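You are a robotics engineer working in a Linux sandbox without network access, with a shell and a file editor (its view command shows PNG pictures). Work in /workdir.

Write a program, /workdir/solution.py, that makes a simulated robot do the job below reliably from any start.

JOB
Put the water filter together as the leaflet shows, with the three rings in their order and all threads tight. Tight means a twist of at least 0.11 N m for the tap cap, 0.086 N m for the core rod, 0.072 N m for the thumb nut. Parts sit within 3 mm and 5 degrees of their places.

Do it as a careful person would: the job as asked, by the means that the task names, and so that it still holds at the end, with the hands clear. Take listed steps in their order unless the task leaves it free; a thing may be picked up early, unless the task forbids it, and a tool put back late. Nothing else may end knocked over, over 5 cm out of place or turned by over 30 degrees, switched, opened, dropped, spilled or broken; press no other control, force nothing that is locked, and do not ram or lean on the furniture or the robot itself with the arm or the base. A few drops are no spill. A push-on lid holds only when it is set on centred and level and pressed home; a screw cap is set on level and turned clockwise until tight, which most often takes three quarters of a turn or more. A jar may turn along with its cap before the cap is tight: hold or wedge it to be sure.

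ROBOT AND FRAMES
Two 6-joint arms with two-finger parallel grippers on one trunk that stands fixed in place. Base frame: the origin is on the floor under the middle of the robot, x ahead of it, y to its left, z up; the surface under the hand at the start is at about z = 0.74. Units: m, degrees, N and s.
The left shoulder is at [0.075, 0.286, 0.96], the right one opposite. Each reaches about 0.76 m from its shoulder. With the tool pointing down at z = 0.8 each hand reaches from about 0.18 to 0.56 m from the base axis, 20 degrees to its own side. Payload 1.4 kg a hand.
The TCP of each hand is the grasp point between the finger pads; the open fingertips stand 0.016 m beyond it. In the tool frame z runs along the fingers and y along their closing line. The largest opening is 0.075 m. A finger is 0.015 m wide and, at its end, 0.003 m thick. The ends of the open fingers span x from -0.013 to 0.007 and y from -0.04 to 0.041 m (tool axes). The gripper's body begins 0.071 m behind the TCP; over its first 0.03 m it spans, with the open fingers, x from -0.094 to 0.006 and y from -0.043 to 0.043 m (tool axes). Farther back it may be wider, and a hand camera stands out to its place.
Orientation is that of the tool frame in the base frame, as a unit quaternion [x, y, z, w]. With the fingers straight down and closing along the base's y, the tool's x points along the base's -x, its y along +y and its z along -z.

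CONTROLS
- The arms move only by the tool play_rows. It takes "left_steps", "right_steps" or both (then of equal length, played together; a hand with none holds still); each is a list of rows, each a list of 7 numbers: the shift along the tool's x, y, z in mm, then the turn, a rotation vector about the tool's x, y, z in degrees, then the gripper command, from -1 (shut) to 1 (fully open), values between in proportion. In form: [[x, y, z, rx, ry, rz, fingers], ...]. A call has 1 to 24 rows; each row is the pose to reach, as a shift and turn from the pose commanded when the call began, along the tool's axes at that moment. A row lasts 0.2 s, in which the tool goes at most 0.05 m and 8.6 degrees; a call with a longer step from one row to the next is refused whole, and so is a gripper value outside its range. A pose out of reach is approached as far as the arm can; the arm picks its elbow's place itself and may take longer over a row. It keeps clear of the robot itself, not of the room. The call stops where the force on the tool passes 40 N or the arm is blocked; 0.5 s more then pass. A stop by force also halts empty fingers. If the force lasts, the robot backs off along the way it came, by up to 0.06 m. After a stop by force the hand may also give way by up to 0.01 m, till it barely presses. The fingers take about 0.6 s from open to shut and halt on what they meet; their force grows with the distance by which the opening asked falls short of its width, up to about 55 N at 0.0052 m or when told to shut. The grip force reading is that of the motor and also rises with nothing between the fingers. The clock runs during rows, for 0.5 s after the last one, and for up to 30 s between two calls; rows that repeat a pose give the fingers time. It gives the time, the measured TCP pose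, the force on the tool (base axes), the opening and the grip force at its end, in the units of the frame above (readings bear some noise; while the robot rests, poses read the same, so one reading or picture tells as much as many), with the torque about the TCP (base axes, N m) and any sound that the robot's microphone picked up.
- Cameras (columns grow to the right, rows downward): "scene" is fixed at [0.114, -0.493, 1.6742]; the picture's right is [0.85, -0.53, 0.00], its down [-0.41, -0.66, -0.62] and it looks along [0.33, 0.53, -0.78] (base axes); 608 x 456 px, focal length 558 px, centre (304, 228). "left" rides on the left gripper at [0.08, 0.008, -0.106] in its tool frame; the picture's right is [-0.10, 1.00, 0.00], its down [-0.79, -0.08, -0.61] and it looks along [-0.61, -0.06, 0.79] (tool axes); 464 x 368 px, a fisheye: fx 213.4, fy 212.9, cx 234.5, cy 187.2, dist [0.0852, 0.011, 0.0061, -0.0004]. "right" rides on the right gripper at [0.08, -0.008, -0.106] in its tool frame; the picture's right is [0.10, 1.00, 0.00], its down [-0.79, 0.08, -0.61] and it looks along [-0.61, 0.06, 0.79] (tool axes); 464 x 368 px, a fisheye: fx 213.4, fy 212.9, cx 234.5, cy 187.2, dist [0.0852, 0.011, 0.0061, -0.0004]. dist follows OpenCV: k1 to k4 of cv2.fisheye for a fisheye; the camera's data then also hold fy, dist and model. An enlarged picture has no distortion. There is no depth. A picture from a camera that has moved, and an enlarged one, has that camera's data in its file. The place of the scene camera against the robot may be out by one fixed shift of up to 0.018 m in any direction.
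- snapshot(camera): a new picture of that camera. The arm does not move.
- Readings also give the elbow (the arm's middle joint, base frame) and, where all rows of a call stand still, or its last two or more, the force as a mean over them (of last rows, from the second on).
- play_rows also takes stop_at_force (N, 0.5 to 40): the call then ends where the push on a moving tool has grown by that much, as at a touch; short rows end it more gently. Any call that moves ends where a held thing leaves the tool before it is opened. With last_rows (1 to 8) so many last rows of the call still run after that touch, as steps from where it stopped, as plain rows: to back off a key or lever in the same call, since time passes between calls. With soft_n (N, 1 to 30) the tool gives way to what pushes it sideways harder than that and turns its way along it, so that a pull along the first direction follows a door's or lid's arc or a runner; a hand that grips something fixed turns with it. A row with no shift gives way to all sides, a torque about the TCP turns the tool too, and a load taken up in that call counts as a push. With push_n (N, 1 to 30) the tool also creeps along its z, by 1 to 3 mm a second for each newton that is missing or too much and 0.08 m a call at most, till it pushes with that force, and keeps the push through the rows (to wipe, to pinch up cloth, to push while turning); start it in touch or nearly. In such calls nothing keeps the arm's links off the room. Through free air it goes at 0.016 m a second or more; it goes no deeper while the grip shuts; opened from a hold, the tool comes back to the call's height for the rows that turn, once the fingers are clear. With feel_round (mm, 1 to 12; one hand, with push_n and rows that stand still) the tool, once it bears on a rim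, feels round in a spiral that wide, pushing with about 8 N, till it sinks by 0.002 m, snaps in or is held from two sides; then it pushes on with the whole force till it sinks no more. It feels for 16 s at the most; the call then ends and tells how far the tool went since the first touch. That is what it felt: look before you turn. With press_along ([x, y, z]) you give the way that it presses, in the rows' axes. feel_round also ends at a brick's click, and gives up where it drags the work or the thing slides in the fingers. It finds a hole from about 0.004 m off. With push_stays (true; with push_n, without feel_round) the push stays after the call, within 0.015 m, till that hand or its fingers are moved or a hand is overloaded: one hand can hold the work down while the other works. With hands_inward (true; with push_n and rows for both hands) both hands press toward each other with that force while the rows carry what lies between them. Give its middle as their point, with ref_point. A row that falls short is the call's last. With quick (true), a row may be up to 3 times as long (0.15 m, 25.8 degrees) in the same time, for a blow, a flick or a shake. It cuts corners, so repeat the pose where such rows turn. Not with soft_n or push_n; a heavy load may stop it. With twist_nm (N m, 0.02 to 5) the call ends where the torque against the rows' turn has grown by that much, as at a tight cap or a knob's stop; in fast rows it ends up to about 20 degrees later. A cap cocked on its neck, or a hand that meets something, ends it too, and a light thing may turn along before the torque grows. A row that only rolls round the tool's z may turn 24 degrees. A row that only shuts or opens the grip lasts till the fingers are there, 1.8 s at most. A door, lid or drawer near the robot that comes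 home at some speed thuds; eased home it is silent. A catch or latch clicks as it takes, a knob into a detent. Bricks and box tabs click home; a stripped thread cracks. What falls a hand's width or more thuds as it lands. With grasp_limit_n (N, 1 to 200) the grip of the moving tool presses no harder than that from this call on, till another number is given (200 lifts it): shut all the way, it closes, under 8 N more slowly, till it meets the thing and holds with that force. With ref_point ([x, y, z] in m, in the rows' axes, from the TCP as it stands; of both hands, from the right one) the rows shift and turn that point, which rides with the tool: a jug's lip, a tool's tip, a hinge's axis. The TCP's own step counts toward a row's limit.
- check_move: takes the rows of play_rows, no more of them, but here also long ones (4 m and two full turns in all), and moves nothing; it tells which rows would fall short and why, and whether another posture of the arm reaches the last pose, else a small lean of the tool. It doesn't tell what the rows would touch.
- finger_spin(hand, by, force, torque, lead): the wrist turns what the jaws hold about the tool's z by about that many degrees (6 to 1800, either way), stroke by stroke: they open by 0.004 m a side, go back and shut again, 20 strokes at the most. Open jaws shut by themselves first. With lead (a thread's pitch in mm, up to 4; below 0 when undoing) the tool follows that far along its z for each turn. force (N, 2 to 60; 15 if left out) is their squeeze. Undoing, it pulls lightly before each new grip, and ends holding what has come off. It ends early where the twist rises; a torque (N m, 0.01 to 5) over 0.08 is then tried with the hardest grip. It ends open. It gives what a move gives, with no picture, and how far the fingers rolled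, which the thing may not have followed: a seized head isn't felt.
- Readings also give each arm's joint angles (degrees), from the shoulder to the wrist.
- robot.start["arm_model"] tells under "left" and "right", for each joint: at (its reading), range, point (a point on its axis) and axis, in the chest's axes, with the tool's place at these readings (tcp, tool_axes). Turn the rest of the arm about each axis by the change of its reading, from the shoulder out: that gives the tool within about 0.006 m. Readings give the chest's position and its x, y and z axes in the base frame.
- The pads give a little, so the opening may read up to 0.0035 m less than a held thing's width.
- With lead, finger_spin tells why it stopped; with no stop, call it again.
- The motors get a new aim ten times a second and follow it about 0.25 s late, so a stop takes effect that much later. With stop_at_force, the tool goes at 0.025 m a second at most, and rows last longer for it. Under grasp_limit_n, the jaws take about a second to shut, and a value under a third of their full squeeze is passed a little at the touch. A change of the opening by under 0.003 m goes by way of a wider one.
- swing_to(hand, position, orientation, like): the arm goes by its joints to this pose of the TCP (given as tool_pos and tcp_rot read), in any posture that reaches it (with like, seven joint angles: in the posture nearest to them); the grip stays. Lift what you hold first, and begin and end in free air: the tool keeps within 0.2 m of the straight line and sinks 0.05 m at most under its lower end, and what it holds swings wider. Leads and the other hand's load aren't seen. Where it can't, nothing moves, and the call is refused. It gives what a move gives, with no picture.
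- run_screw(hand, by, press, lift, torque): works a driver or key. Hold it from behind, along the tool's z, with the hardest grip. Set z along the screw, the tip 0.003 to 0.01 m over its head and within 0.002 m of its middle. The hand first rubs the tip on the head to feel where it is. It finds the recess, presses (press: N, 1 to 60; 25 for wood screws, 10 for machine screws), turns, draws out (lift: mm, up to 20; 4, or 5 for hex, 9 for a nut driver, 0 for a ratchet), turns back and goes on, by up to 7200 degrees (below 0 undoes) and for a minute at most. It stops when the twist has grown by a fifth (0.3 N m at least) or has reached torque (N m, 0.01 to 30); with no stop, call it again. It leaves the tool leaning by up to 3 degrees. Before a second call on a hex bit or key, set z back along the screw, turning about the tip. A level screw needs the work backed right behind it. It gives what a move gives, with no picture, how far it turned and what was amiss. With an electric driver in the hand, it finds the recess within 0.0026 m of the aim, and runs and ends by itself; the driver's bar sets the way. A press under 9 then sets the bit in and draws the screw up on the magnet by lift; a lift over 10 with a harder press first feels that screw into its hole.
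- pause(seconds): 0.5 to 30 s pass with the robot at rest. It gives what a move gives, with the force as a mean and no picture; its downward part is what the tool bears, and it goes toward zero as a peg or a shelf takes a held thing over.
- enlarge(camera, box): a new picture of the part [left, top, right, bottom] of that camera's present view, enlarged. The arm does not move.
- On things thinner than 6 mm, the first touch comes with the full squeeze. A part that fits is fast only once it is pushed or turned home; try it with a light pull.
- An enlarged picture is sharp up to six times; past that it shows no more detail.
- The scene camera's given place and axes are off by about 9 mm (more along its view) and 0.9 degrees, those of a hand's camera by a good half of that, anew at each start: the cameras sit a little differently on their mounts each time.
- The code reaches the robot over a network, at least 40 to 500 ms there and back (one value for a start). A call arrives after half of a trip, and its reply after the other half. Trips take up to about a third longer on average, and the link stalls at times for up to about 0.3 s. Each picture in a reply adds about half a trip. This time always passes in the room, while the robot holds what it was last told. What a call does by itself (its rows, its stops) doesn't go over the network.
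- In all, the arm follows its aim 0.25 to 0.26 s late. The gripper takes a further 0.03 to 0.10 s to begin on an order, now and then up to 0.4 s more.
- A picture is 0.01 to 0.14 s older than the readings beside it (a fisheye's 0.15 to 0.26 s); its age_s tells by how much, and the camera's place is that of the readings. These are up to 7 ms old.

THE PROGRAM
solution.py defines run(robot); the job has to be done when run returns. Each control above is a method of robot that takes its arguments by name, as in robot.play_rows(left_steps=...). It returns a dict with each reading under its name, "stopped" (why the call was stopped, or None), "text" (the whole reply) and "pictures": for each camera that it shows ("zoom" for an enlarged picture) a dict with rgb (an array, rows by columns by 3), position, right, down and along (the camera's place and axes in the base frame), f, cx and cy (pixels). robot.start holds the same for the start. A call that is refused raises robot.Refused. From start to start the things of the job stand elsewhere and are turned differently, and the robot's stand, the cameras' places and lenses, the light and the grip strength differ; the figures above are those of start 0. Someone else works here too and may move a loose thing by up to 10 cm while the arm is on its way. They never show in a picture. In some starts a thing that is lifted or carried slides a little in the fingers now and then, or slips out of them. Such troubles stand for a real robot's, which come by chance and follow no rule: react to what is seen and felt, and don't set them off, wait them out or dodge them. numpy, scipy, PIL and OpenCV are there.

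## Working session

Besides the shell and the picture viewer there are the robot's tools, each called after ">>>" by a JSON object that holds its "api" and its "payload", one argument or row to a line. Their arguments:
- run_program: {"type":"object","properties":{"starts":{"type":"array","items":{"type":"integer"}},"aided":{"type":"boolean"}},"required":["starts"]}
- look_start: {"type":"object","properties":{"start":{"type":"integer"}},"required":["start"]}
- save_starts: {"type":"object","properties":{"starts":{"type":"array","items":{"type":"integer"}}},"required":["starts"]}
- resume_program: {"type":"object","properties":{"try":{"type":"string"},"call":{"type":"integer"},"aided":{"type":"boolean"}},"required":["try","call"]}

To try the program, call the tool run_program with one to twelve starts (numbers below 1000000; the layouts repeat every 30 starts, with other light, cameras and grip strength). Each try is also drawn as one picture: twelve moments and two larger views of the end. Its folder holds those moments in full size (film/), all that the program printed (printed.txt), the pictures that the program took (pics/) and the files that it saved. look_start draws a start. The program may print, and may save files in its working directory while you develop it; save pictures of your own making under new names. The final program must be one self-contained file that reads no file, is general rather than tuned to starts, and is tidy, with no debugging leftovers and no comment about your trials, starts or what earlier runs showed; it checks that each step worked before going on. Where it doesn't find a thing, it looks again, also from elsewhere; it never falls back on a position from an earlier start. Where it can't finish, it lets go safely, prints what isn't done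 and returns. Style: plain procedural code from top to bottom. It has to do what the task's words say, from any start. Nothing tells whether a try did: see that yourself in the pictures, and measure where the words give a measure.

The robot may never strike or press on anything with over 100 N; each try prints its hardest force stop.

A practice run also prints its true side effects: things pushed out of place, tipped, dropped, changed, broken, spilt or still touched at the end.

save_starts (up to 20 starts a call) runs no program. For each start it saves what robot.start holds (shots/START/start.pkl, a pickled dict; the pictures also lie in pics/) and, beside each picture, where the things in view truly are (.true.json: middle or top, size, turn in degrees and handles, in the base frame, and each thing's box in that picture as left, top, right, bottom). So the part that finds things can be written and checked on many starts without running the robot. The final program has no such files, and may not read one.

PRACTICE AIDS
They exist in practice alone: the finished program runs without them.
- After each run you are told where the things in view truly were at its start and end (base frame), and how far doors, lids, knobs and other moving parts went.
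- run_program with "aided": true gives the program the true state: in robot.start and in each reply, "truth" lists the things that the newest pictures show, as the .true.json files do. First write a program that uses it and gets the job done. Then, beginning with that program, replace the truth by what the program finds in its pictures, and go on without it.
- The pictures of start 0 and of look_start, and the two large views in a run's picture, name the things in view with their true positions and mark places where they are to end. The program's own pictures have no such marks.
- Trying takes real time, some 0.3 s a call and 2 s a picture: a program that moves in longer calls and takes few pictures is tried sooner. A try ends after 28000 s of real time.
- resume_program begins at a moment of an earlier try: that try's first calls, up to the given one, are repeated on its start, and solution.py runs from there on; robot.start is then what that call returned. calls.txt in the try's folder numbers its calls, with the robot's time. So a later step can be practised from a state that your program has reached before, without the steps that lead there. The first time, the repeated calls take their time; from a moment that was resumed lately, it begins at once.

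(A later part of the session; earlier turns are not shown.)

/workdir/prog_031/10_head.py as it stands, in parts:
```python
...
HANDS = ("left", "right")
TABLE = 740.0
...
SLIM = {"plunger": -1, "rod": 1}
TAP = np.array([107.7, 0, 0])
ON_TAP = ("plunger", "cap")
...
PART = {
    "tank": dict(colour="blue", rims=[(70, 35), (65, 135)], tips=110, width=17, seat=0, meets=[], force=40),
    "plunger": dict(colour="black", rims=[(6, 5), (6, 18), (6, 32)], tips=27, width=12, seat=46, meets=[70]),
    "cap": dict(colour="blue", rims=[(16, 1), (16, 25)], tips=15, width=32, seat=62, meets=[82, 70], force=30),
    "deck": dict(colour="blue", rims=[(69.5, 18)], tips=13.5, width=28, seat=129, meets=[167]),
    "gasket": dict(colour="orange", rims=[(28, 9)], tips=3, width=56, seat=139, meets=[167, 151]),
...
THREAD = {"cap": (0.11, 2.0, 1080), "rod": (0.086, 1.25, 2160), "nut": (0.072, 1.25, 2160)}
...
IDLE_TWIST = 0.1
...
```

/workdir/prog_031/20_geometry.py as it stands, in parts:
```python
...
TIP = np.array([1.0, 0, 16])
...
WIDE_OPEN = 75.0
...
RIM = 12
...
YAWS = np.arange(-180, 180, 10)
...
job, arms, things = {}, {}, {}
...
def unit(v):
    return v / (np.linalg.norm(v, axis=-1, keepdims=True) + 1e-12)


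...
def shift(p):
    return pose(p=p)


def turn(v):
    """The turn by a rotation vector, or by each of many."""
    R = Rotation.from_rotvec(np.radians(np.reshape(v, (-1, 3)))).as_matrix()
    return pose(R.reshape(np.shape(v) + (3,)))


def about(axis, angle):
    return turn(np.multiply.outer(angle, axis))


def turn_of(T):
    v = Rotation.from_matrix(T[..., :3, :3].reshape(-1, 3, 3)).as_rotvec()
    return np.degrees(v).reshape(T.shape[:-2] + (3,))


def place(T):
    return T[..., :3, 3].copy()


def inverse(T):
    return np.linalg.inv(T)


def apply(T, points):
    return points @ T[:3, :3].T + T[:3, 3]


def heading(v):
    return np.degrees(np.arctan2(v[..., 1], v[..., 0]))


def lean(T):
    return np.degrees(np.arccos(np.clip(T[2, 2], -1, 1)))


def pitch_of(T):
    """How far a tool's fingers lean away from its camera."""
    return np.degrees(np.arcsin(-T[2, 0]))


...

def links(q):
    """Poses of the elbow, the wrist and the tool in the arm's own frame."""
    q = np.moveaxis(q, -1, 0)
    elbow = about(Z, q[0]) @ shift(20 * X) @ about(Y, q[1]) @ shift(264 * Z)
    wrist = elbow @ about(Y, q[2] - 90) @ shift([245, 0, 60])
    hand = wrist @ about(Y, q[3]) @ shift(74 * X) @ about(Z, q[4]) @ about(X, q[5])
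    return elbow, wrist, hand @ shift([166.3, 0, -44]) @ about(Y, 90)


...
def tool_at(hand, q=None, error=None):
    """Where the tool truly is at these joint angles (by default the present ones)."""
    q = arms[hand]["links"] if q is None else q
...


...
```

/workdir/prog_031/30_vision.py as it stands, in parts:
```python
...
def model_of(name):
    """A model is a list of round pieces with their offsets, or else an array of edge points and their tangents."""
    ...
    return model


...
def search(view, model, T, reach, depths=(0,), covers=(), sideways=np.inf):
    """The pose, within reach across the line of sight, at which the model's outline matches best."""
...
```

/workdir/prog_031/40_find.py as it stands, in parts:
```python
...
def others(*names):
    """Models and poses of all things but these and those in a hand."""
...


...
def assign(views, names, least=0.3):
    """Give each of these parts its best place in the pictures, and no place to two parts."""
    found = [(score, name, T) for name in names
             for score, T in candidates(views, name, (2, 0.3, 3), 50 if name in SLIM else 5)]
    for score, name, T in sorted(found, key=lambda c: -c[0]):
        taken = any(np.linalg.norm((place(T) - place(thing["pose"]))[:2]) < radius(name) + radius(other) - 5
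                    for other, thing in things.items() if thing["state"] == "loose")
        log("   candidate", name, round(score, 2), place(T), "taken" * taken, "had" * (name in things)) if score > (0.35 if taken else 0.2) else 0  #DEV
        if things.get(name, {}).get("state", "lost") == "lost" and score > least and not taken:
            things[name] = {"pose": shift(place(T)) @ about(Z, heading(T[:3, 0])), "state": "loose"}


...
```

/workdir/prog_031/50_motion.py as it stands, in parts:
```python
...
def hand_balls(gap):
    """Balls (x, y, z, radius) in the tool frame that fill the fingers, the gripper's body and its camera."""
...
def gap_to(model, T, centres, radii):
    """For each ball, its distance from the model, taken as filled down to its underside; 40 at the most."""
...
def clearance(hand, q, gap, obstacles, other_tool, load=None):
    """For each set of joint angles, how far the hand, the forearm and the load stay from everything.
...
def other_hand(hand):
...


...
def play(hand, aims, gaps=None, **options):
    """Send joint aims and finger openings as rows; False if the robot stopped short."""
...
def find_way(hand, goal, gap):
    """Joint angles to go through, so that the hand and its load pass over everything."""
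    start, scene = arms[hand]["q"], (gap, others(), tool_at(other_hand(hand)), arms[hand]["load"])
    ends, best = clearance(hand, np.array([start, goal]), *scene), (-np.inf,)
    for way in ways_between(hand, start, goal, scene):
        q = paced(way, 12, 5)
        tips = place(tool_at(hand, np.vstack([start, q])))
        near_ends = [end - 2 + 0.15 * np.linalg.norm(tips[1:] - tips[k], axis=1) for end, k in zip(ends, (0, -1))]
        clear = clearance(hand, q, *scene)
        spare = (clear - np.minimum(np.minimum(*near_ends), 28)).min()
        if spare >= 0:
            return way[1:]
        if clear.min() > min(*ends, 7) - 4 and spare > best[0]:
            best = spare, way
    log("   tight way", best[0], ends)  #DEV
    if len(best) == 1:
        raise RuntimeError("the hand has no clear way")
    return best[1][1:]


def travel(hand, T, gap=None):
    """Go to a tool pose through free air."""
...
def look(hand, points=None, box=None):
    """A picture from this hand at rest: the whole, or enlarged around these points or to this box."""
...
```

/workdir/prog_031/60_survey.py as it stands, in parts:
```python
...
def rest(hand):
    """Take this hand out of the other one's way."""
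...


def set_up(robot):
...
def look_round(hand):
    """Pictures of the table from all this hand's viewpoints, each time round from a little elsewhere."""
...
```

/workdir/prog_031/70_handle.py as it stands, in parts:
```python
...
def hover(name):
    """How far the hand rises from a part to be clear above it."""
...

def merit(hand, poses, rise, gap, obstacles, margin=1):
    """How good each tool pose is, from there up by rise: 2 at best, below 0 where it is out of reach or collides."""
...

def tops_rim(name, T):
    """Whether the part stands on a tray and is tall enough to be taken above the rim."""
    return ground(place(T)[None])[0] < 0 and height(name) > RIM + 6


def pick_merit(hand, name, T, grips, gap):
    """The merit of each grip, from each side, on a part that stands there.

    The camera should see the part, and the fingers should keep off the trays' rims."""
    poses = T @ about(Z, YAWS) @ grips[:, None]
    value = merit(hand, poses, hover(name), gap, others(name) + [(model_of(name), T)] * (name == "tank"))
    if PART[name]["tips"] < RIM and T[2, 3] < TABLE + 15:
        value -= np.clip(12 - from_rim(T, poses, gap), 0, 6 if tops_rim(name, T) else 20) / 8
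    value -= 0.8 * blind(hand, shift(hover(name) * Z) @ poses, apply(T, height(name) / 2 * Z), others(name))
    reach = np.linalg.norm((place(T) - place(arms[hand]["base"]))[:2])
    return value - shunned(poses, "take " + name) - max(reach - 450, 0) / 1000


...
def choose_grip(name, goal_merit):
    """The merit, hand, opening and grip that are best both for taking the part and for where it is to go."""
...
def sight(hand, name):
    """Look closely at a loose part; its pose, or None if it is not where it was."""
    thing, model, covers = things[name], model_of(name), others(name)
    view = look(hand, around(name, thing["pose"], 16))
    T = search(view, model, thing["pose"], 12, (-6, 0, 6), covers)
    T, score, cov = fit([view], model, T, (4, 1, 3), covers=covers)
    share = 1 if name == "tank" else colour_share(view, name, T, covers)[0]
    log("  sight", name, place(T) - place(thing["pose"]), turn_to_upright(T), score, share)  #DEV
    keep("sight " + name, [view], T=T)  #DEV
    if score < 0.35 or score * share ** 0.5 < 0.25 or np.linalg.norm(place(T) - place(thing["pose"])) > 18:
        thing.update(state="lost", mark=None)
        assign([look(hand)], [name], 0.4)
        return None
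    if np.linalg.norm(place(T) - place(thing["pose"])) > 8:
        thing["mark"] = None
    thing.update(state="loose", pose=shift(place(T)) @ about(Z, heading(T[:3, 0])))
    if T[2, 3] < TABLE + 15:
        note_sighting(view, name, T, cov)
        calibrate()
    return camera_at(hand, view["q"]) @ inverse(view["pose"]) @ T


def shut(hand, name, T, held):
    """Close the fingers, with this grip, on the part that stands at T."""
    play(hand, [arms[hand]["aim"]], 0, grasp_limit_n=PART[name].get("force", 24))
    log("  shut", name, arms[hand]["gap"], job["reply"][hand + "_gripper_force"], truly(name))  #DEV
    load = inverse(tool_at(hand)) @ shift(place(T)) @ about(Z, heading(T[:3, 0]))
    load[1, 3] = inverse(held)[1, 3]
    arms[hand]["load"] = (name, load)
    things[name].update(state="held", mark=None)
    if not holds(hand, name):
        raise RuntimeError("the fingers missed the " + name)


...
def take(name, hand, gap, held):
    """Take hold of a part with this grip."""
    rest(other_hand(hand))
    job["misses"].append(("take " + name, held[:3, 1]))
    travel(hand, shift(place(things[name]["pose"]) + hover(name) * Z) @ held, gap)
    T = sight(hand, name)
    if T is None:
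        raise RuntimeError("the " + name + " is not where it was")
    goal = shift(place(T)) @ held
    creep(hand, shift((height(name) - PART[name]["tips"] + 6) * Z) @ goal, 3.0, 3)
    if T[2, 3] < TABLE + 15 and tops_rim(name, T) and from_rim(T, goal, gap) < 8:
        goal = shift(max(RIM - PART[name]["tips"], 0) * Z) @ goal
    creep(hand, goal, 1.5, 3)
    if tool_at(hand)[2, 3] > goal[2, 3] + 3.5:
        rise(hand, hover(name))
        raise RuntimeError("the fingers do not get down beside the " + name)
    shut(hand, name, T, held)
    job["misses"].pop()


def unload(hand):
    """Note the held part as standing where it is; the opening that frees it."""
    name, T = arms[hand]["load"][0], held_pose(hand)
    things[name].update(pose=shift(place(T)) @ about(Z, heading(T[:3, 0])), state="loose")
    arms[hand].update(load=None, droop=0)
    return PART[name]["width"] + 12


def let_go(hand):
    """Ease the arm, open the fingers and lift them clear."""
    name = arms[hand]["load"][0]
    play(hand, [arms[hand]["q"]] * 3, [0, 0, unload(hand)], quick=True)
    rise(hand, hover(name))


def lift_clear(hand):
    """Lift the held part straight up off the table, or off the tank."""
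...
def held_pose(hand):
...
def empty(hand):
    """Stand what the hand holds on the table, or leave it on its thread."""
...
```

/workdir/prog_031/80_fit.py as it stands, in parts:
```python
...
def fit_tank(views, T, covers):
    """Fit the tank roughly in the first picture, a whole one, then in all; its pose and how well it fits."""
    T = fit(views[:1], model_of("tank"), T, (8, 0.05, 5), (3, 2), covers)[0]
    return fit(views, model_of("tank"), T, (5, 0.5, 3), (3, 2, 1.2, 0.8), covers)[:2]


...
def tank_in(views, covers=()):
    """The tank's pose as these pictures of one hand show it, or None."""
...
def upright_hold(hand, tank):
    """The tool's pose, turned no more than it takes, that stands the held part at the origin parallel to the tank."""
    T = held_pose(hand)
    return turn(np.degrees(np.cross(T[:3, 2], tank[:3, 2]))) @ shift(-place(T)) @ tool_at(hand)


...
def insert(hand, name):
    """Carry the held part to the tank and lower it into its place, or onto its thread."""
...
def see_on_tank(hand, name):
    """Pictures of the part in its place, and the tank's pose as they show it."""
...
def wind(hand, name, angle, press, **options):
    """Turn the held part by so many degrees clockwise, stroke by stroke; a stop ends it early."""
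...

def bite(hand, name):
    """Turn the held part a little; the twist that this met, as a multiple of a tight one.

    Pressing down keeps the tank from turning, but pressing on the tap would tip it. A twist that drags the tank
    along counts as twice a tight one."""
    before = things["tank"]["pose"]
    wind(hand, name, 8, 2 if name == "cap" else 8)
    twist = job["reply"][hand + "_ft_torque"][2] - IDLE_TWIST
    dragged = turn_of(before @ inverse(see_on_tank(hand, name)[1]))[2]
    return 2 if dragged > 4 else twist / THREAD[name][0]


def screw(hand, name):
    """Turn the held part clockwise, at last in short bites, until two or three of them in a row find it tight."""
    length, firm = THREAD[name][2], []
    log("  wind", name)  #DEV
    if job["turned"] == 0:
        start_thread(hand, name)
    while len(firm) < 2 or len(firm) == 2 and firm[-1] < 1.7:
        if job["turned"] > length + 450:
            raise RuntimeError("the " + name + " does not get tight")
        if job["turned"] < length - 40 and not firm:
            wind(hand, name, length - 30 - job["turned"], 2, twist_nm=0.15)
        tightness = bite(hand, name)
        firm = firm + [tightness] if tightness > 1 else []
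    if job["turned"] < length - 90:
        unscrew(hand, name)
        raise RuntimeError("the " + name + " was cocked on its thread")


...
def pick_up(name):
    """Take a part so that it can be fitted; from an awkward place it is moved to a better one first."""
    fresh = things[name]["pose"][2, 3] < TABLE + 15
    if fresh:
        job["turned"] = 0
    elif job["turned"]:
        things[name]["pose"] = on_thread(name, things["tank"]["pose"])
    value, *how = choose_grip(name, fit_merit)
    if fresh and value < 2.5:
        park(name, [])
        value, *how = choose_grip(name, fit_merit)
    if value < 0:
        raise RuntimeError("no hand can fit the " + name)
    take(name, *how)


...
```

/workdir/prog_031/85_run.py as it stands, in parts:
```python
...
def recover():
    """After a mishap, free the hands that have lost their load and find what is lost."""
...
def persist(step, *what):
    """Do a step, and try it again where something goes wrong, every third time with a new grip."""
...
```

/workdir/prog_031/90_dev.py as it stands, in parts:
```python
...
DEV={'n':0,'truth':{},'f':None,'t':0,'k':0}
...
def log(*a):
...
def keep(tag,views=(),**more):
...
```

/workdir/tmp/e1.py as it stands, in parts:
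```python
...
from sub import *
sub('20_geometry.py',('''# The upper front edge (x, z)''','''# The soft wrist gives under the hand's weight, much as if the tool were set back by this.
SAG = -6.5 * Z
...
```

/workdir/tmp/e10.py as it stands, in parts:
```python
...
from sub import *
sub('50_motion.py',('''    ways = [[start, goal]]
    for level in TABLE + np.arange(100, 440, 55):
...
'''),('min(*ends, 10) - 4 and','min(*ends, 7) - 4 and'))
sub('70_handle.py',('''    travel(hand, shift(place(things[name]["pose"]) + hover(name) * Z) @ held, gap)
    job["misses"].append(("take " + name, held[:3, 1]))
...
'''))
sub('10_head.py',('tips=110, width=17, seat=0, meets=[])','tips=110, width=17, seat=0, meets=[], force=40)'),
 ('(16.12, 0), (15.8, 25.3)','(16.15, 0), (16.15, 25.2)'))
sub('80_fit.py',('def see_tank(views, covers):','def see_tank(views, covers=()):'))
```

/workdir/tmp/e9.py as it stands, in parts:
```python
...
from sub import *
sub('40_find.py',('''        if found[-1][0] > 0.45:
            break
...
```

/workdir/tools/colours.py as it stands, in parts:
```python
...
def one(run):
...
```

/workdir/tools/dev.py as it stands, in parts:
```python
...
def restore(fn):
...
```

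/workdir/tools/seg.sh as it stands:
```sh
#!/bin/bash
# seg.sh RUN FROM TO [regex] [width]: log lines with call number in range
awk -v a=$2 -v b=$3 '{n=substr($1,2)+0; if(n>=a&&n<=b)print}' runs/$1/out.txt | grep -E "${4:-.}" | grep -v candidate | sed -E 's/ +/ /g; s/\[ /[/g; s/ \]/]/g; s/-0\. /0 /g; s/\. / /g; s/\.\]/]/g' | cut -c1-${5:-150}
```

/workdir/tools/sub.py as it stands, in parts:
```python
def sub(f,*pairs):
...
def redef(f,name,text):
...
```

```bash
cd /workdir
grep -B3 -A2 "## " runs/031_start281/out.txt | grep -v candidate | sed -E 's/ +/ /g' | cut -c1-170 | head -20; bash tools/seg.sh 031_start272 100 185 "above|lower|grip|shut|TROUB" 125 | head -30; python tools/tight.py '031_*' | cut -c1-200
```

```text
[510 790] sight plate [-1. 2. -2.3] [0.1 0.1] 0.9 0.98
[513 795] creep [11.5 -7.5 37.3] [ 16.8 -16. 22.5] [ 2.5 -4.1 -1.1] [ 0.8 0.9 -1.6]
[516 799] creep [ 0.8 0.9 10.5] [-0.9 2.5 2.1] [-1.4 1.3 1.9] [-1.4 1.4 1.9]
[517 800] ## play_rows ['stops so far: 1, the hardest at 40 N', 'stopped in row 1 (left hand): the force on the tool passed its limit at 40 N (the readings are from after
[517 800] shut plate 55.4 0.2 T [ -6.6 -130. 0. ] rel 141 tilt 0 tank [374 20] -12/0
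[518 802] ## play_rows ['stops so far: 1, the hardest at 40 N']
[518 802] tight way -2.52 [ 7.3 15.1]
[519 806] ## play_rows ['stops so far: 1, the hardest at 40 N']
[520 807] ## swing_to ['stops so far: 1, the hardest at 40 N']
[521 807] still moving [-0.3 0.6 -0.6]
[523 807] line up plate in hand [ 2. -2. 0.5] [ 0.1 -0.5] 0.9
--
[523 807] see tank [ 6.8 -9.1 -1.4] [ 0.1 -0.1] -101.4 0.52
[523 807] see tank [ 6.8 -9.1 -1.4] [ 0.1 -0.1] -91.12 0.51
[523 807] seen [ -4.5 -8.7 257.1] T [ -4.5 -9.9 256. ] rel 168 tilt 1 tank [374 20] -12/0
[524 811] ## play_rows ['stops so far: 1, the hardest at 40 N']
[524 811] creep [-7.7 6.1 15.1] [-0.3 -0.6 0.6]
[526 811] line up plate in hand [-0.1 0.1 0.1] [-0.2 -0.1] 0.9
--
[526 811] see tank [-0.2 -0.4 -0.8] [-0. -0.1] -101.41 0.49
[102 128] above (0, 0) [0.1 -0.2 73.7] T [-0.5 0.6 74] rel 293 tilt 1 tank [438 73] -10/0 skid 0.55 -0.39
[103 130] lower 63 [0.2 0.7 67.8] T [-0.5 0.6 67] rel 293 tilt 1 tank [438 73] -10/0
[109 134] above 2 [0.1 -0.1 73.5] T [0.8 -1.2 74] rel 293 tilt 1 tank [438 73] -10/0 skid 0.55 -0.39
[110 136] lower 63 [0.2 1.1 67.7] T [1.6 0 68] rel 293 tilt 1 tank [438 73] -10/0
[119 142] above 3 [-1.4 0.5 73.3] T [-1.5 0.5 73] rel 293 tilt 1 tank [438 73] -10/0 skid 0.55 -0.39
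[120 143] lower 63 [0.1 1.5 69.4] T [-1.7 1.4 69] rel 293 tilt 1 tank [438 73] -10/0
[130 149] above 4 [0.2 -1.5 73.9] T [0.8 -1.2 74] rel 293 tilt 1 tank [438 73] -10/0 skid 0.55 -0.39
[131 151] lower 63 [1 1.3 68.2] T [0.6 -0.2 68] rel 293 tilt 1 tank [438 73] -10/0
[139 155] above 5 [1.1 0.7 73.7] T [0.6 -0.2 74] rel 293 tilt 1 tank [438 73] -10/0 skid 0.55 -0.39
[140 157] lower 63 [0.4 0.3 68.2] T [1.4 1 68] rel 293 tilt 1 tank [438 73] -10/0
[148 162] above 6 [-2 -0.1 74] T [-2.5 0.3 74] rel 293 tilt 1 tank [438 73] -10/0 skid 0.55 -0.39
[149 163] lower 63 [1.2 0.8 68.2] T [-1.5 0.5 68] rel 293 tilt 1 tank [438 73] -10/0
[158 170] above 7 [2.1 -1.8 73] T [2.9 -1.8 73] rel 293 tilt 1 tank [438 73] -10/0 skid 0.55 -0.4
[159 171] lower 63 [-0.3 0.6 66.7] T [1.8 -1 67] rel 293 tilt 1 tank [438 73] -10/0
[162 173] TROUBLE the plunger does not go into its place
[174 182] above 8 [-0.1 1.6 73.8] T [0.5 0.8 74] rel 293 tilt 1 tank [438 73] -10/0 skid 0.55 -0.39
[175 183] lower 63 [1.2 1.4 69.3] T [1.3 2 70] rel 293 tilt 2 tank [438 73] -10/0
[185 190] above 9 [-1 -1.9 74.5] T [-1 -2.5 74] rel 293 tilt 1 tank [438 73] -10/0 skid 0.55 -0.4
t121 cap bel 1079 true 1060 1067 1075 1079 end 1079 tw 16 23 28 38 | rod bel 2173 true 2152 2159 2166 2172 end 2172 tw 11 18 21 33 | nut bel 2178 true 2158 2165 2172 2177 end 2178 tw 6 14 30 39
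t270 cap bel 1080 true 1062 1069 1075 1081 end 1081 tw 17 17 28 42 | rod bel 2172 true 2151 2158 2164 2170 end 2170 tw 14 17 28 35
t272 cap bel 1088 true 1066 1073 1079 1081 end 1080 tw 18 19 22 40 | rod bel 2182 true 2159 2167 2173 2178 end 2178 tw 5 24 20 40 | nut bel 2172 true 2152 2160 2167 2173 end 2173 tw 9 15 26 37
t273 cap bel 1084 true 1062 1069 1076 1081 end 1081 tw 12 18 26 38 | rod bel 2187 true 2164 2170 2173 2174 end 2174 tw 12 23 21 27
t275 cap bel 1083 true 1065 1071 1078 1080 end 1080 tw 21 19 24 29 | rod bel 2173 true 2155 2162 2168 2173 end 2172 tw 7 16 23 39 | nut bel 2173 true 2151 2158 2165 2169 end 2169 tw 8 12 24 26
t276 cap bel 1084 true 1065 1072 1079 1080 end 1080 tw 21 24 22 50 | rod bel 2173 true 2152 2159 2166 2171 end 2171 tw 14 16 22 34 | nut bel 2179 true 2158 2164 2171 2173 end 2173 tw 13 16 32 30
t278 cap bel 1086 true 1064 1071 1078 1079 end 1079 tw 20 22 26 46 | rod bel 2178 true 2157 2163 2169 2172 end 2173 tw 10 22 21 40 | nut bel 2173 true 2151 2158 2165 2172 end 2172 tw 8 8 18 24
t281 cap bel 1090 true 1071 1078 1080 1080 end 1080 tw 22 21 34 40 | rod bel 2172 true 2150 2158 2165 2172 end 2172 tw 6 11 23 28 | nut bel 2168 true 2147 2154 2162 2169 end 2169 tw 12 11 19 26
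t282 cap bel 1083 true 1063 1070 1077 1080 end 1080 tw 15 21 25 45 | rod bel 2174 true 2150 2158 2164 2170 end 2170 tw 3 8 23 25 | nut bel 2173 true 2152 2159 2165 2168 end 2168 tw 8 10 28 23
t284 cap bel 1084 true 1065 1072 1078 1079 end 1079 tw 19 24 22 28 | rod bel 2171 true 2155 2161 2167 2171 end 2172 tw 11 18 21 30 | nut bel 2171 true 2150 2157 2164 2169 end 2169 tw 9 11 18 23
t287 cap bel 1090 true 1072 1079 1080 1080 end 1080 tw 20 21 25 22 | rod bel 2174 true 2152 2160 2167 2173 end 2173 tw 4 11 20 38 | nut bel 2172 true 2149 2156 2164 2170 end 2170 tw 8 6 18 24
t289 cap bel 1083 true 1061 1069 1076 1079 end 1079 tw 16 18 25 32 | rod bel 2180 true 2156 2163 2169 2173 end 2173 tw 13 16 21 31 | nut bel 2173 true 2157 2164 2171 2178 end 2178 tw 13 18 19 20
```

```bash
cd /workdir && bash tools/seg.sh 031_start272 80 240 "grip|shut|TROUB|DONE" 125; bash tools/seg.sh 031_start272 186 215 "above|lower" 105; bash tools/seg.sh 031_start289 700 1030 "stroke|TROUB|pull" 200 | awk '{print $1,$3,$4,$5,$6, $(NF-9),$(NF-8),$(NF-7),$(NF-6),$(NF-5),$(NF-4)}' > tmp/o.txt; grep -B22 -A2 TROUB tmp/o.txt; tail -5 tmp/o.txt
```

```text
[81 112] shut plunger 11.2 24.2 T [-158.9 -97.4 0] rel 283 tilt 1 tank [438 73] -10/0
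[162 173] TROUBLE the plunger does not go into its place
[193 196] DONE plunger T [-0.4 -0.4 46] rel 293 tilt 0 tank [438 73] -10/0
[193 196] grip cap 3.6 right 51 pitch, yaw, side, ahead 35 0 1 1.56
[200 209] shut cap 31.0 30.2 T [255.9 302.7 0] rel 269 tilt 0 tank [438 73] -10/0
[227 241] shut cap 31.0 30.3 T [0.6 -0.2 68] rel 270 tilt 0 tank [437 72] -10/0
[234 253] shut cap 30.7 29.3 T [-0.2 0.1 67] rel 131 tilt 0 tank [437 71] -11/0
[186 191] lower 63 [1.2 1.6 65.3] T [-0.2 -1.3 65] rel 293 tilt 1 tank [438 73] -10/0
[187 193] lower 46.0 [0 -0.2 48.7] T [0.6 -0.2 49] rel 293 tilt 1 tank [438 73] -10/0
[206 217] lower 77 [-0.4 0.1 77.4] T [0.8 -1.2 77] rel 348 tilt 0 tank [438 73] -10/0
[210 219] above (0, 0) [0 -0.9 73.1] T [0.6 -0.2 73] rel 348 tilt 0 tank [438 73] -10/0 skid 0.48 0.53
[211 220] lower 67.5 [-1.3 -0.1 67.9] T [0.6 -0.2 68] rel 348 tilt 0 tank [438 73] -10/0
[712 stroke 2053.18 False -0.1 0.1 222] rel 356 tilt 0
[713 stroke 2059.78 True 0.12 0.1 222] rel 349 tilt 0
[716 stroke 2066.19 True 0.06 0.1 222] rel 343 tilt 0
[719 stroke 1961.16 True -0.07 -0.1 223] rel 86 tilt 0
[726 stroke 1841.9 True -0.1 -0.1 223] rel 206 tilt 0
[733 stroke 1722.72 True -0.11 -0.1 224] rel 325 tilt 0
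[741 stroke 1603.4 True -0.12 -0.1 224] rel 84 tilt 0
[748 stroke 1484.19 True -0.05 -0.1 224] rel 204 tilt 0
[755 stroke 1364.84 True -0.03 -0.1 225] rel 323 tilt 0
[762 stroke 1245.2 True -0.04 -0.1 225] rel 82 tilt 0
[769 stroke 1125.71 True -0.06 -0.1 226] rel 202 tilt 0
[776 stroke 1006.46 True -0.09 -0.1 226] rel 322 tilt 0
[782 stroke 887.23 True -0.07 -0.1 226] rel 81 tilt 0
[788 stroke 767.44 True 0.0 -0.4 227] rel 201 tilt 0
[796 stroke 648.14 True -0.06 -0.1 227] rel 321 tilt 0
[803 stroke 528.87 True -0.09 -0.4 228] rel 81 tilt 0
[810 stroke 408.91 True -0.1 -0.1 228] rel 200 tilt 0
[817 stroke 289.82 True -0.06 -0.1 229] rel 319 tilt 0
[825 stroke 170.1 True -0.1 -0.4 229] rel 78 tilt 0
[832 stroke 50.75 True -0.06 -0.1 229] rel 198 tilt 0
[839 stroke -29.73 True -0.1 -1.7 237] rel 278 tilt 1
[843 pull 14.32 [-0.6 -0.2 -2.3 243] rel 278 tilt 1
[843 TROUBLE the nut was [843 1183] TROUBLE the nut was
[862 stroke 51.1 True 0.07 -0.1 229] rel 210 tilt 0
[865 pull 0.13 [0.5 1.2 -0.4 229] rel 209 tilt 0
[1004 stroke 2144.89 True 0.08 0.1 222] rel 271 tilt 0
[1008 stroke 2152.17 True 0.13 0.1 222] rel 264 tilt 0
[1011 stroke 2159.21 True 0.18 0.1 222] rel 257 tilt 0
[1014 stroke 2166.43 True 0.19 0.1 222] rel 250 tilt 0
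[1017 stroke 2173.01 True 0.2 0.1 222] rel 243 tilt 0
```

```bash
cd /workdir && bash tools/seg.sh 031_start289 711 718 "see tank|stroke|##" 100; python tools/tight.py '02[345]_*' > tmp/t.txt; python tools/tight.py '03*' >> tmp/t.txt; python - <<'EOF'
import re,numpy as np
for part in('cap','rod','nut'):
    P=[];last=[]
    for l in open('tmp/t.txt'):
        m=re.search(part+r' bel \d+ true ([\d ]+) end (\d+) tw ([-\d ]+)',l)
        if m:
            a=list(map(int,m[1].split()));t=list(map(int,m[3].split()))
            if len(a)==len(t):P+=list(zip(a,t));last.append((max(t[-3:]),t[-1],a[-1],l.split()[0]))
    P=np.array(P);L=1080 if part=='cap' else 2160
    for lo,hi in((-25,-12),(-12,-6),(-6,-2),(-2,2),(2,5),(5,8),(8,11),(11,14),(14,25)):
        v=P[(P[:,0]-L>=lo)&(P[:,0]-L<hi),1]
        if len(v):print(part,lo,hi,len(v),np.percentile(v,[0,10,50,90,100]).round())
    print(sorted(last)[:6])
EOF
```

```text
[712 999] ## play_rows ['stopped in row 11 (right hand): the torque grew by the amount asked; the co
[712 999] stroke 2053.18 False -0.1 [-1.7 1] [0.2 0.5 -0.3] 35 ax -0.02 T [-0.8 0.1 222] rel 356 til
[713 1000] stroke 2059.78 True 0.12 [-0.4 -0.4] [-1.3 0.9 -1.2] 35 ax 0.04 T [-0.8 0.1 222] rel 349 
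[715 1000] see tank [-2.3 1.3 -0.5] [-0.5 0.3] -128.07 0.7
[716 1002] stroke 2066.19 True 0.06 [0.8 -1.4] [-0.9 0.4 -0.4] 35 ax 0.05 T [-0.8 0.1 222] rel 343 t
[718 1002] see tank [-0.7 -0.1 -0.4] [-0.5 0.4] -137.59 0.68
cap -25 -12 57 [ 9. 14. 17. 20. 23.]
cap -12 -6 49 [15. 17. 21. 27. 29.]
cap -6 -2 34 [18. 22. 25. 28. 43.]
cap -2 2 84 [19. 22. 34. 45. 57.]
cap 2 5 3 [32. 34. 42. 44. 45.]
cap 14 25 1 [19. 19. 19. 19. 19.]
[(25, 22, 1080, 't287'), (25, 25, 1074, 'rt65'), (26, 20, 1079, 't138'), (27, 27, 1079, 'rt79'), (28, 28, 1079, 't284'), (29, 25, 1117, 'rt75')]
rod -25 -12 2 [7. 7. 8. 8. 8.]
rod -12 -6 28 [ 3.  4.  8. 12. 14.]
rod -6 -2 29 [ 2.  6. 10. 14. 18.]
rod -2 2 36 [ 2. 10. 16. 18. 20.]
rod 2 5 27 [ 5. 11. 18. 23. 28.]
rod 5 8 25 [15. 19. 22. 26. 27.]
rod 8 11 39 [19. 21. 26. 34. 38.]
rod 11 14 34 [20. 28. 32. 39. 41.]
rod 14 25 12 [27. 29. 36. 42. 44.]
[(21, 21, 2169, 'rt62'), (25, 25, 2170, 'rt96'), (25, 25, 2170, 't282'), (26, 25, 2168, 'rt63'), (26, 26, 2167, 't157'), (27, 27, 2165, 't104')]
nut -25 -12 3 [ 9.  9. 11. 12. 12.]
nut -12 -6 29 [ 4.  4.  8. 10. 11.]
nut -6 -2 26 [ 4.  6. 11. 14. 15.]
nut -2 2 34 [ 6.  8. 12. 16. 21.]
nut 2 5 20 [11. 13. 16. 18. 20.]
nut 5 8 28 [14. 18. 23. 26. 28.]
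nut 8 11 30 [20. 21. 24. 28. 35.]
nut 11 14 30 [18. 22. 30. 33. 37.]
nut 14 25 20 [15. 23. 32. 38. 40.]
[(20, 20, 2178, 't289'), (21, 21, 2172, 'rt65'), (22, 22, 2171, 'rt79'), (23, 23, 2169, 't284'), (23, 23, 2174, 't122'), (24, 22, 2170, 'rt63')]
```

```bash
cd /workdir && cat > tmp/e.py <<'EOF'
import sys;sys.path.insert(0,'tools')
from sub import *
sub('80_fit.py',('(8, 0.05, 5), (3, 2), covers)[0]','(8, 0.05, 0.7), (3, 2), covers)[0]'),('(5, 0.5, 3), (3, 2, 1.2, 0.8), covers)[:2]','(5, 0.5, 0.7), (3, 2, 1.2, 0.8), covers)[:2]'),
('''until two or three of them in a row find it tight."""''','''until several of them in a row find it tight."""'''),
('while len(firm) < 2 or len(firm) == 2 and firm[-1] < 1.7:','while len(firm) < 2 or len(firm) < 5 and firm[-1] < 1.7:'))
redef('80_fit.py','bite','''def bite(hand, name):
    """Turn the held part a little; the twist that this met, as a multiple of a tight one.

    Pressing down keeps the tank from turning, but pressing on the tap would tip it. So a cap that drags the tank
    along counts as twice as tight as it has to be."""
    before = things["tank"]["pose"]
    wind(hand, name, 8, 2 if name == "cap" else 8)
    twist = job["reply"][hand + "_ft_torque"][2] - IDLE_TWIST
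    if name == "cap" and turn_of(before @ inverse(see_on_tank(hand, name)[1]))[2] > 4:
        return 2
    return twist / THREAD[name][0]
''')
EOF
python tmp/e.py; cat > tools/t_drift.py <<'EOF'
from dev import *
import dev;dev.log=lambda *a:0
E=[]
for f in sorted(sum([glob.glob('runs/'+g+'/k*_line_*.pkl') for g in sys.argv[1:]],[]))[::2]:
    d=restore(f);tr=d['truth']['tank']['yaw']-90
    if 'cap' not in job['fitted']:continue
    name=list(PART)[1+len(job['fitted'])]
    things['tank']['pose']=shift(place(things['tank']['pose'])+[2,-2,0])@about(Z,tr+2)
    T=tank_in(d['views'],[(model_of(name),d['T'])])
    E.append((heading(T[:3,0])-tr,np.linalg.norm(apply(T,200*Z)-apply(d['tank'],200*Z))))
E=np.array(E);print(len(E),np.percentile(E[:,0],[0,5,25,50,75,95,100]),np.percentile(E[:,1],[50,95,100]))
EOF
(python tools/t_drift.py '031_start28*' & python tools/t_head2.py '031_start121' '031_start27[023]'; wait)
python - <<'EOF'
import glob,re
for f in sorted(glob.glob('runs/02[345]_*/out.txt')+glob.glob('runs/03*/out.txt')):
    L=open(f).read().split('\n');g=''
    for i,l in enumerate(L):
        if '  grip ' in l:g=l
        if ' sight ' in l and 'creep' in L[i+1]:
            c=[[float(x) for x in v.split()] for v in re.findall(r'\[([-\d. ]+)\]',L[i+1].split('creep')[1])]
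            if len(c)>1 and (c[1][0]**2+c[1][1]**2+c[1][2]**2)**.5>7:print(f[5:-8],re.sub(' +',' ',g),c[1])
EOF
```

```text
72 [-0.44 -0.14  0.39  1.82  2.    2.01  3.56] [0.02 0.85 1.21]
138 125.68232750892639
023_start63 [452 636] grip yellow ring 3.15 right 63 pitch, yaw, side, ahead 46 50 1 1.49 [13.9, 9.5, 21.4]
023_start68 [41 28] grip sleeve 4.34 right 75 pitch, yaw, side, ahead 28 10 1 1.96 [-1.2, -0.4, -7.2]
023_start71 [542 613] grip plate 3.3 left 75 pitch, yaw, side, ahead 46 -70 1 1.49 [21.0, -12.7, 21.5]
024_start104 [44 34] grip black ring 4.38 right 63 pitch, yaw, side, ahead 21 10 1 2.0 [-2.2, -2.5, -10.5]
024_start90 [488 571] grip red ring 3.32 left 63 pitch, yaw, side, ahead 21 -160 1 2.0 [1.8, -3.9, 5.7]
024_start93 [40 32] grip nut 3.96 right 49 pitch, yaw, side, ahead 28 20 1 1.58 [-3.4, -1.4, -8.8]
024_start97 [36 28] grip sleeve 4.68 right 75 pitch, yaw, side, ahead 21 40 1 2.3 [-1.3, -0.9, -8.9]
030_start157 [427 618] grip black ring 3.87 right 63 pitch, yaw, side, ahead 41 0 1 1.67 [3.7, 1.4, 6.4]
030_start166 [558 880] grip nut 3.66 right 49 pitch, yaw, side, ahead 35 -10 1 1.46 [-6.3, 0.8, -8.7]
030_start220 [550 595] grip yellow ring 4.28 right 63 pitch, yaw, side, ahead 21 -10 1 2.0 [-4.0, 2.0, -5.7]
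030_start251 [530 699] grip plate 3.15 left 67 pitch, yaw, side, ahead 46 -70 1 1.49 [16.1, -15.0, 22.0]
031_start272 [54 74] grip nut 3.88 left 49 pitch, yaw, side, ahead 35 20 1 1.59 [2.5, 1.2, 6.5]
031_start281 [506 782] grip plate 2.93 left 67 pitch, yaw, side, ahead 46 -70 1 1.49 [16.8, -16.0, 22.5]
```

```bash
cd /workdir && cat > tmp/e.py <<'EOF'
import sys;sys.path.insert(0,'tools')
from sub import *
sub('20_geometry.py',('''def links(q):''','''def at_rest(T):
    """The pose with a slight lean left out; a part that lies on its side has its y axis level."""
    if lean(T) < LYING:
        return shift(place(T)) @ about(Z, heading(T[:3, 0]))
    return shift(place(T)) @ about(Z, heading(T[:3, 2])) @ about(Y, lean(T))


def stands(T):
    """Whether a part at this pose stands on the table or on a tray."""
    return T[2, 3] < TABLE + 15 and lean(T) < LYING


def swung(start, end):
    """The least turn that makes the axis of one pose parallel to that of another."""
    return about(unit(np.cross(start[:3, 2], end[:3, 2])), lean(inverse(start) @ end))


def links(q):'''))
sub('10_head.py',('''TAP = np.array''','''# Parts that can come to lie on their sides, those of them whose two ends are alike, and the least lean of such a part.
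EITHER_WAY = ("red ring", "yellow ring", "black ring", "sleeve")
TIPPY = ("plunger", "cap", "rod", "nut") + EITHER_WAY
LYING = 45
TAP = np.array'''))
sub('70_handle.py',
('''    The camera should see the part, and the fingers should keep off the trays' rims."""''','''    The camera should see the part, the fingers should keep off the trays' rims, and the hand well off the tank."""'''),
('''    if PART[name]["tips"] < RIM and T[2, 3] < TABLE + 15:''','''    if name != "tank" and stands(T):
        value -= np.clip(14 - from_tank(shift(hover(name) * Z) @ poses, gap), 0, 10) / 12
    if PART[name]["tips"] < RIM and stands(T):'''),
('''def tops_rim(''','''def from_tank(poses, gap):
    """For each tool pose, how far the hand keeps from the tank."""
    balls = hand_balls(gap)
    centres = place(poses[..., None, :, :] @ shift(balls[:, :3]))
    return gap_to(model_of("tank"), things["tank"]["pose"], centres, balls[:, 3]).min(-1)


def tops_rim('''),
('''    thing.update(state="loose", pose=shift(place(T)) @ about(Z, heading(T[:3, 0])))
    if T[2, 3] < TABLE + 15:''','''    thing.update(state="loose", pose=at_rest(T))
    if stands(T):'''),
('''inverse(tool_at(hand)) @ shift(place(T)) @ about(Z, heading(T[:3, 0]))''','''inverse(tool_at(hand)) @ at_rest(T)'''),
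('''    if T[2, 3] < TABLE + 15 and tops_rim''','''    if stands(T) and tops_rim'''),
('''    name, T = arms[hand]["load"][0], held_pose(hand)
    things[name].update(pose=shift(place(T)) @ about(Z, heading(T[:3, 0])), state="loose")''','''    name = arms[hand]["load"][0]
    things[name].update(pose=at_rest(held_pose(hand)), state="loose")'''))
sub('80_fit.py',('''turn(np.degrees(np.cross(T[:3, 2], tank[:3, 2])))''','swung(T, tank)'),('things[name]["pose"][2, 3] < TABLE + 15','stands(things[name]["pose"])'))
sub('40_find.py',('''{"pose": shift(place(T)) @ about(Z, heading(T[:3, 0])), "state": "loose"}''','''{"pose": at_rest(T), "state": "loose"}'''))
sub('50_motion.py',('''        clear = clearance(hand, q, *scene)
        spare''','''        dip = min(tips[0, 2], tips[-1, 2], TABLE + 120) - tips[1:, 2]
        clear = np.minimum(clearance(hand, q, *scene), 35 - 2 * dip)
        spare'''))
EOF
python tmp/e.py; cat exp/full.py; cat > exp/drop.py <<'EOF'
def drop(name,k):
    v,hand,*how=choose_grip(name,lambda h,_,g:np.zeros((len(g),1)))
    take(name,hand,*how);lift_clear(hand)
    T=tool_at(hand);at=place(T@shift(TIP));to=at+np.r_[np.clip(380-at[0],-60,60),0,45]
    tip=(-50 if pitch_of(T)>20 else 45)*(1.4 if name in('cap','nut') else 1)
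    goal=shift(to-at)@T@shift(TIP)@about(Y,-tip)@shift(-TIP)
    G=shift(to)@about(Z,YAWS)@shift(-to)@goal
    m=merit(hand,G,5,PART[name]['width']+12,others(name))+np.random.default_rng(int(at[0]*10)).random(36)
    travel(hand,G[m.argmax()]);play(hand,[arms[hand]['aim']]*2,WIDE_OPEN);let_go(hand);things[name]['state']='lost'
    return hand
def experiment(robot):
    set_up(robot);persist(survey);recover()
    for k,name in enumerate(('plunger','rod','sleeve','cap','nut')):
        try:hand=drop(name,k);rest(hand);look(hand);log('DROP',name,place(things[name]['pose']),DEV['truth'][name]['centre'],DEV['truth'][name]['tilt'])
        except RuntimeError as e:
            log('FAIL',name,e)
            for h in HANDS:empty(h)
    for hand in HANDS:
        rest(other_hand(hand));keep('round '+hand,look_round(hand))
EOF
python tools/mock.py 11 exp/full.py 2>&1 | grep -E "park|TROUB|Error|DONE lid|tight" | cut -c1-150; python tools/build.py exp/drop.py
```

```text
def experiment(robot):
    run_job(robot)
[542 873] DONE lid 
2011 lines
```

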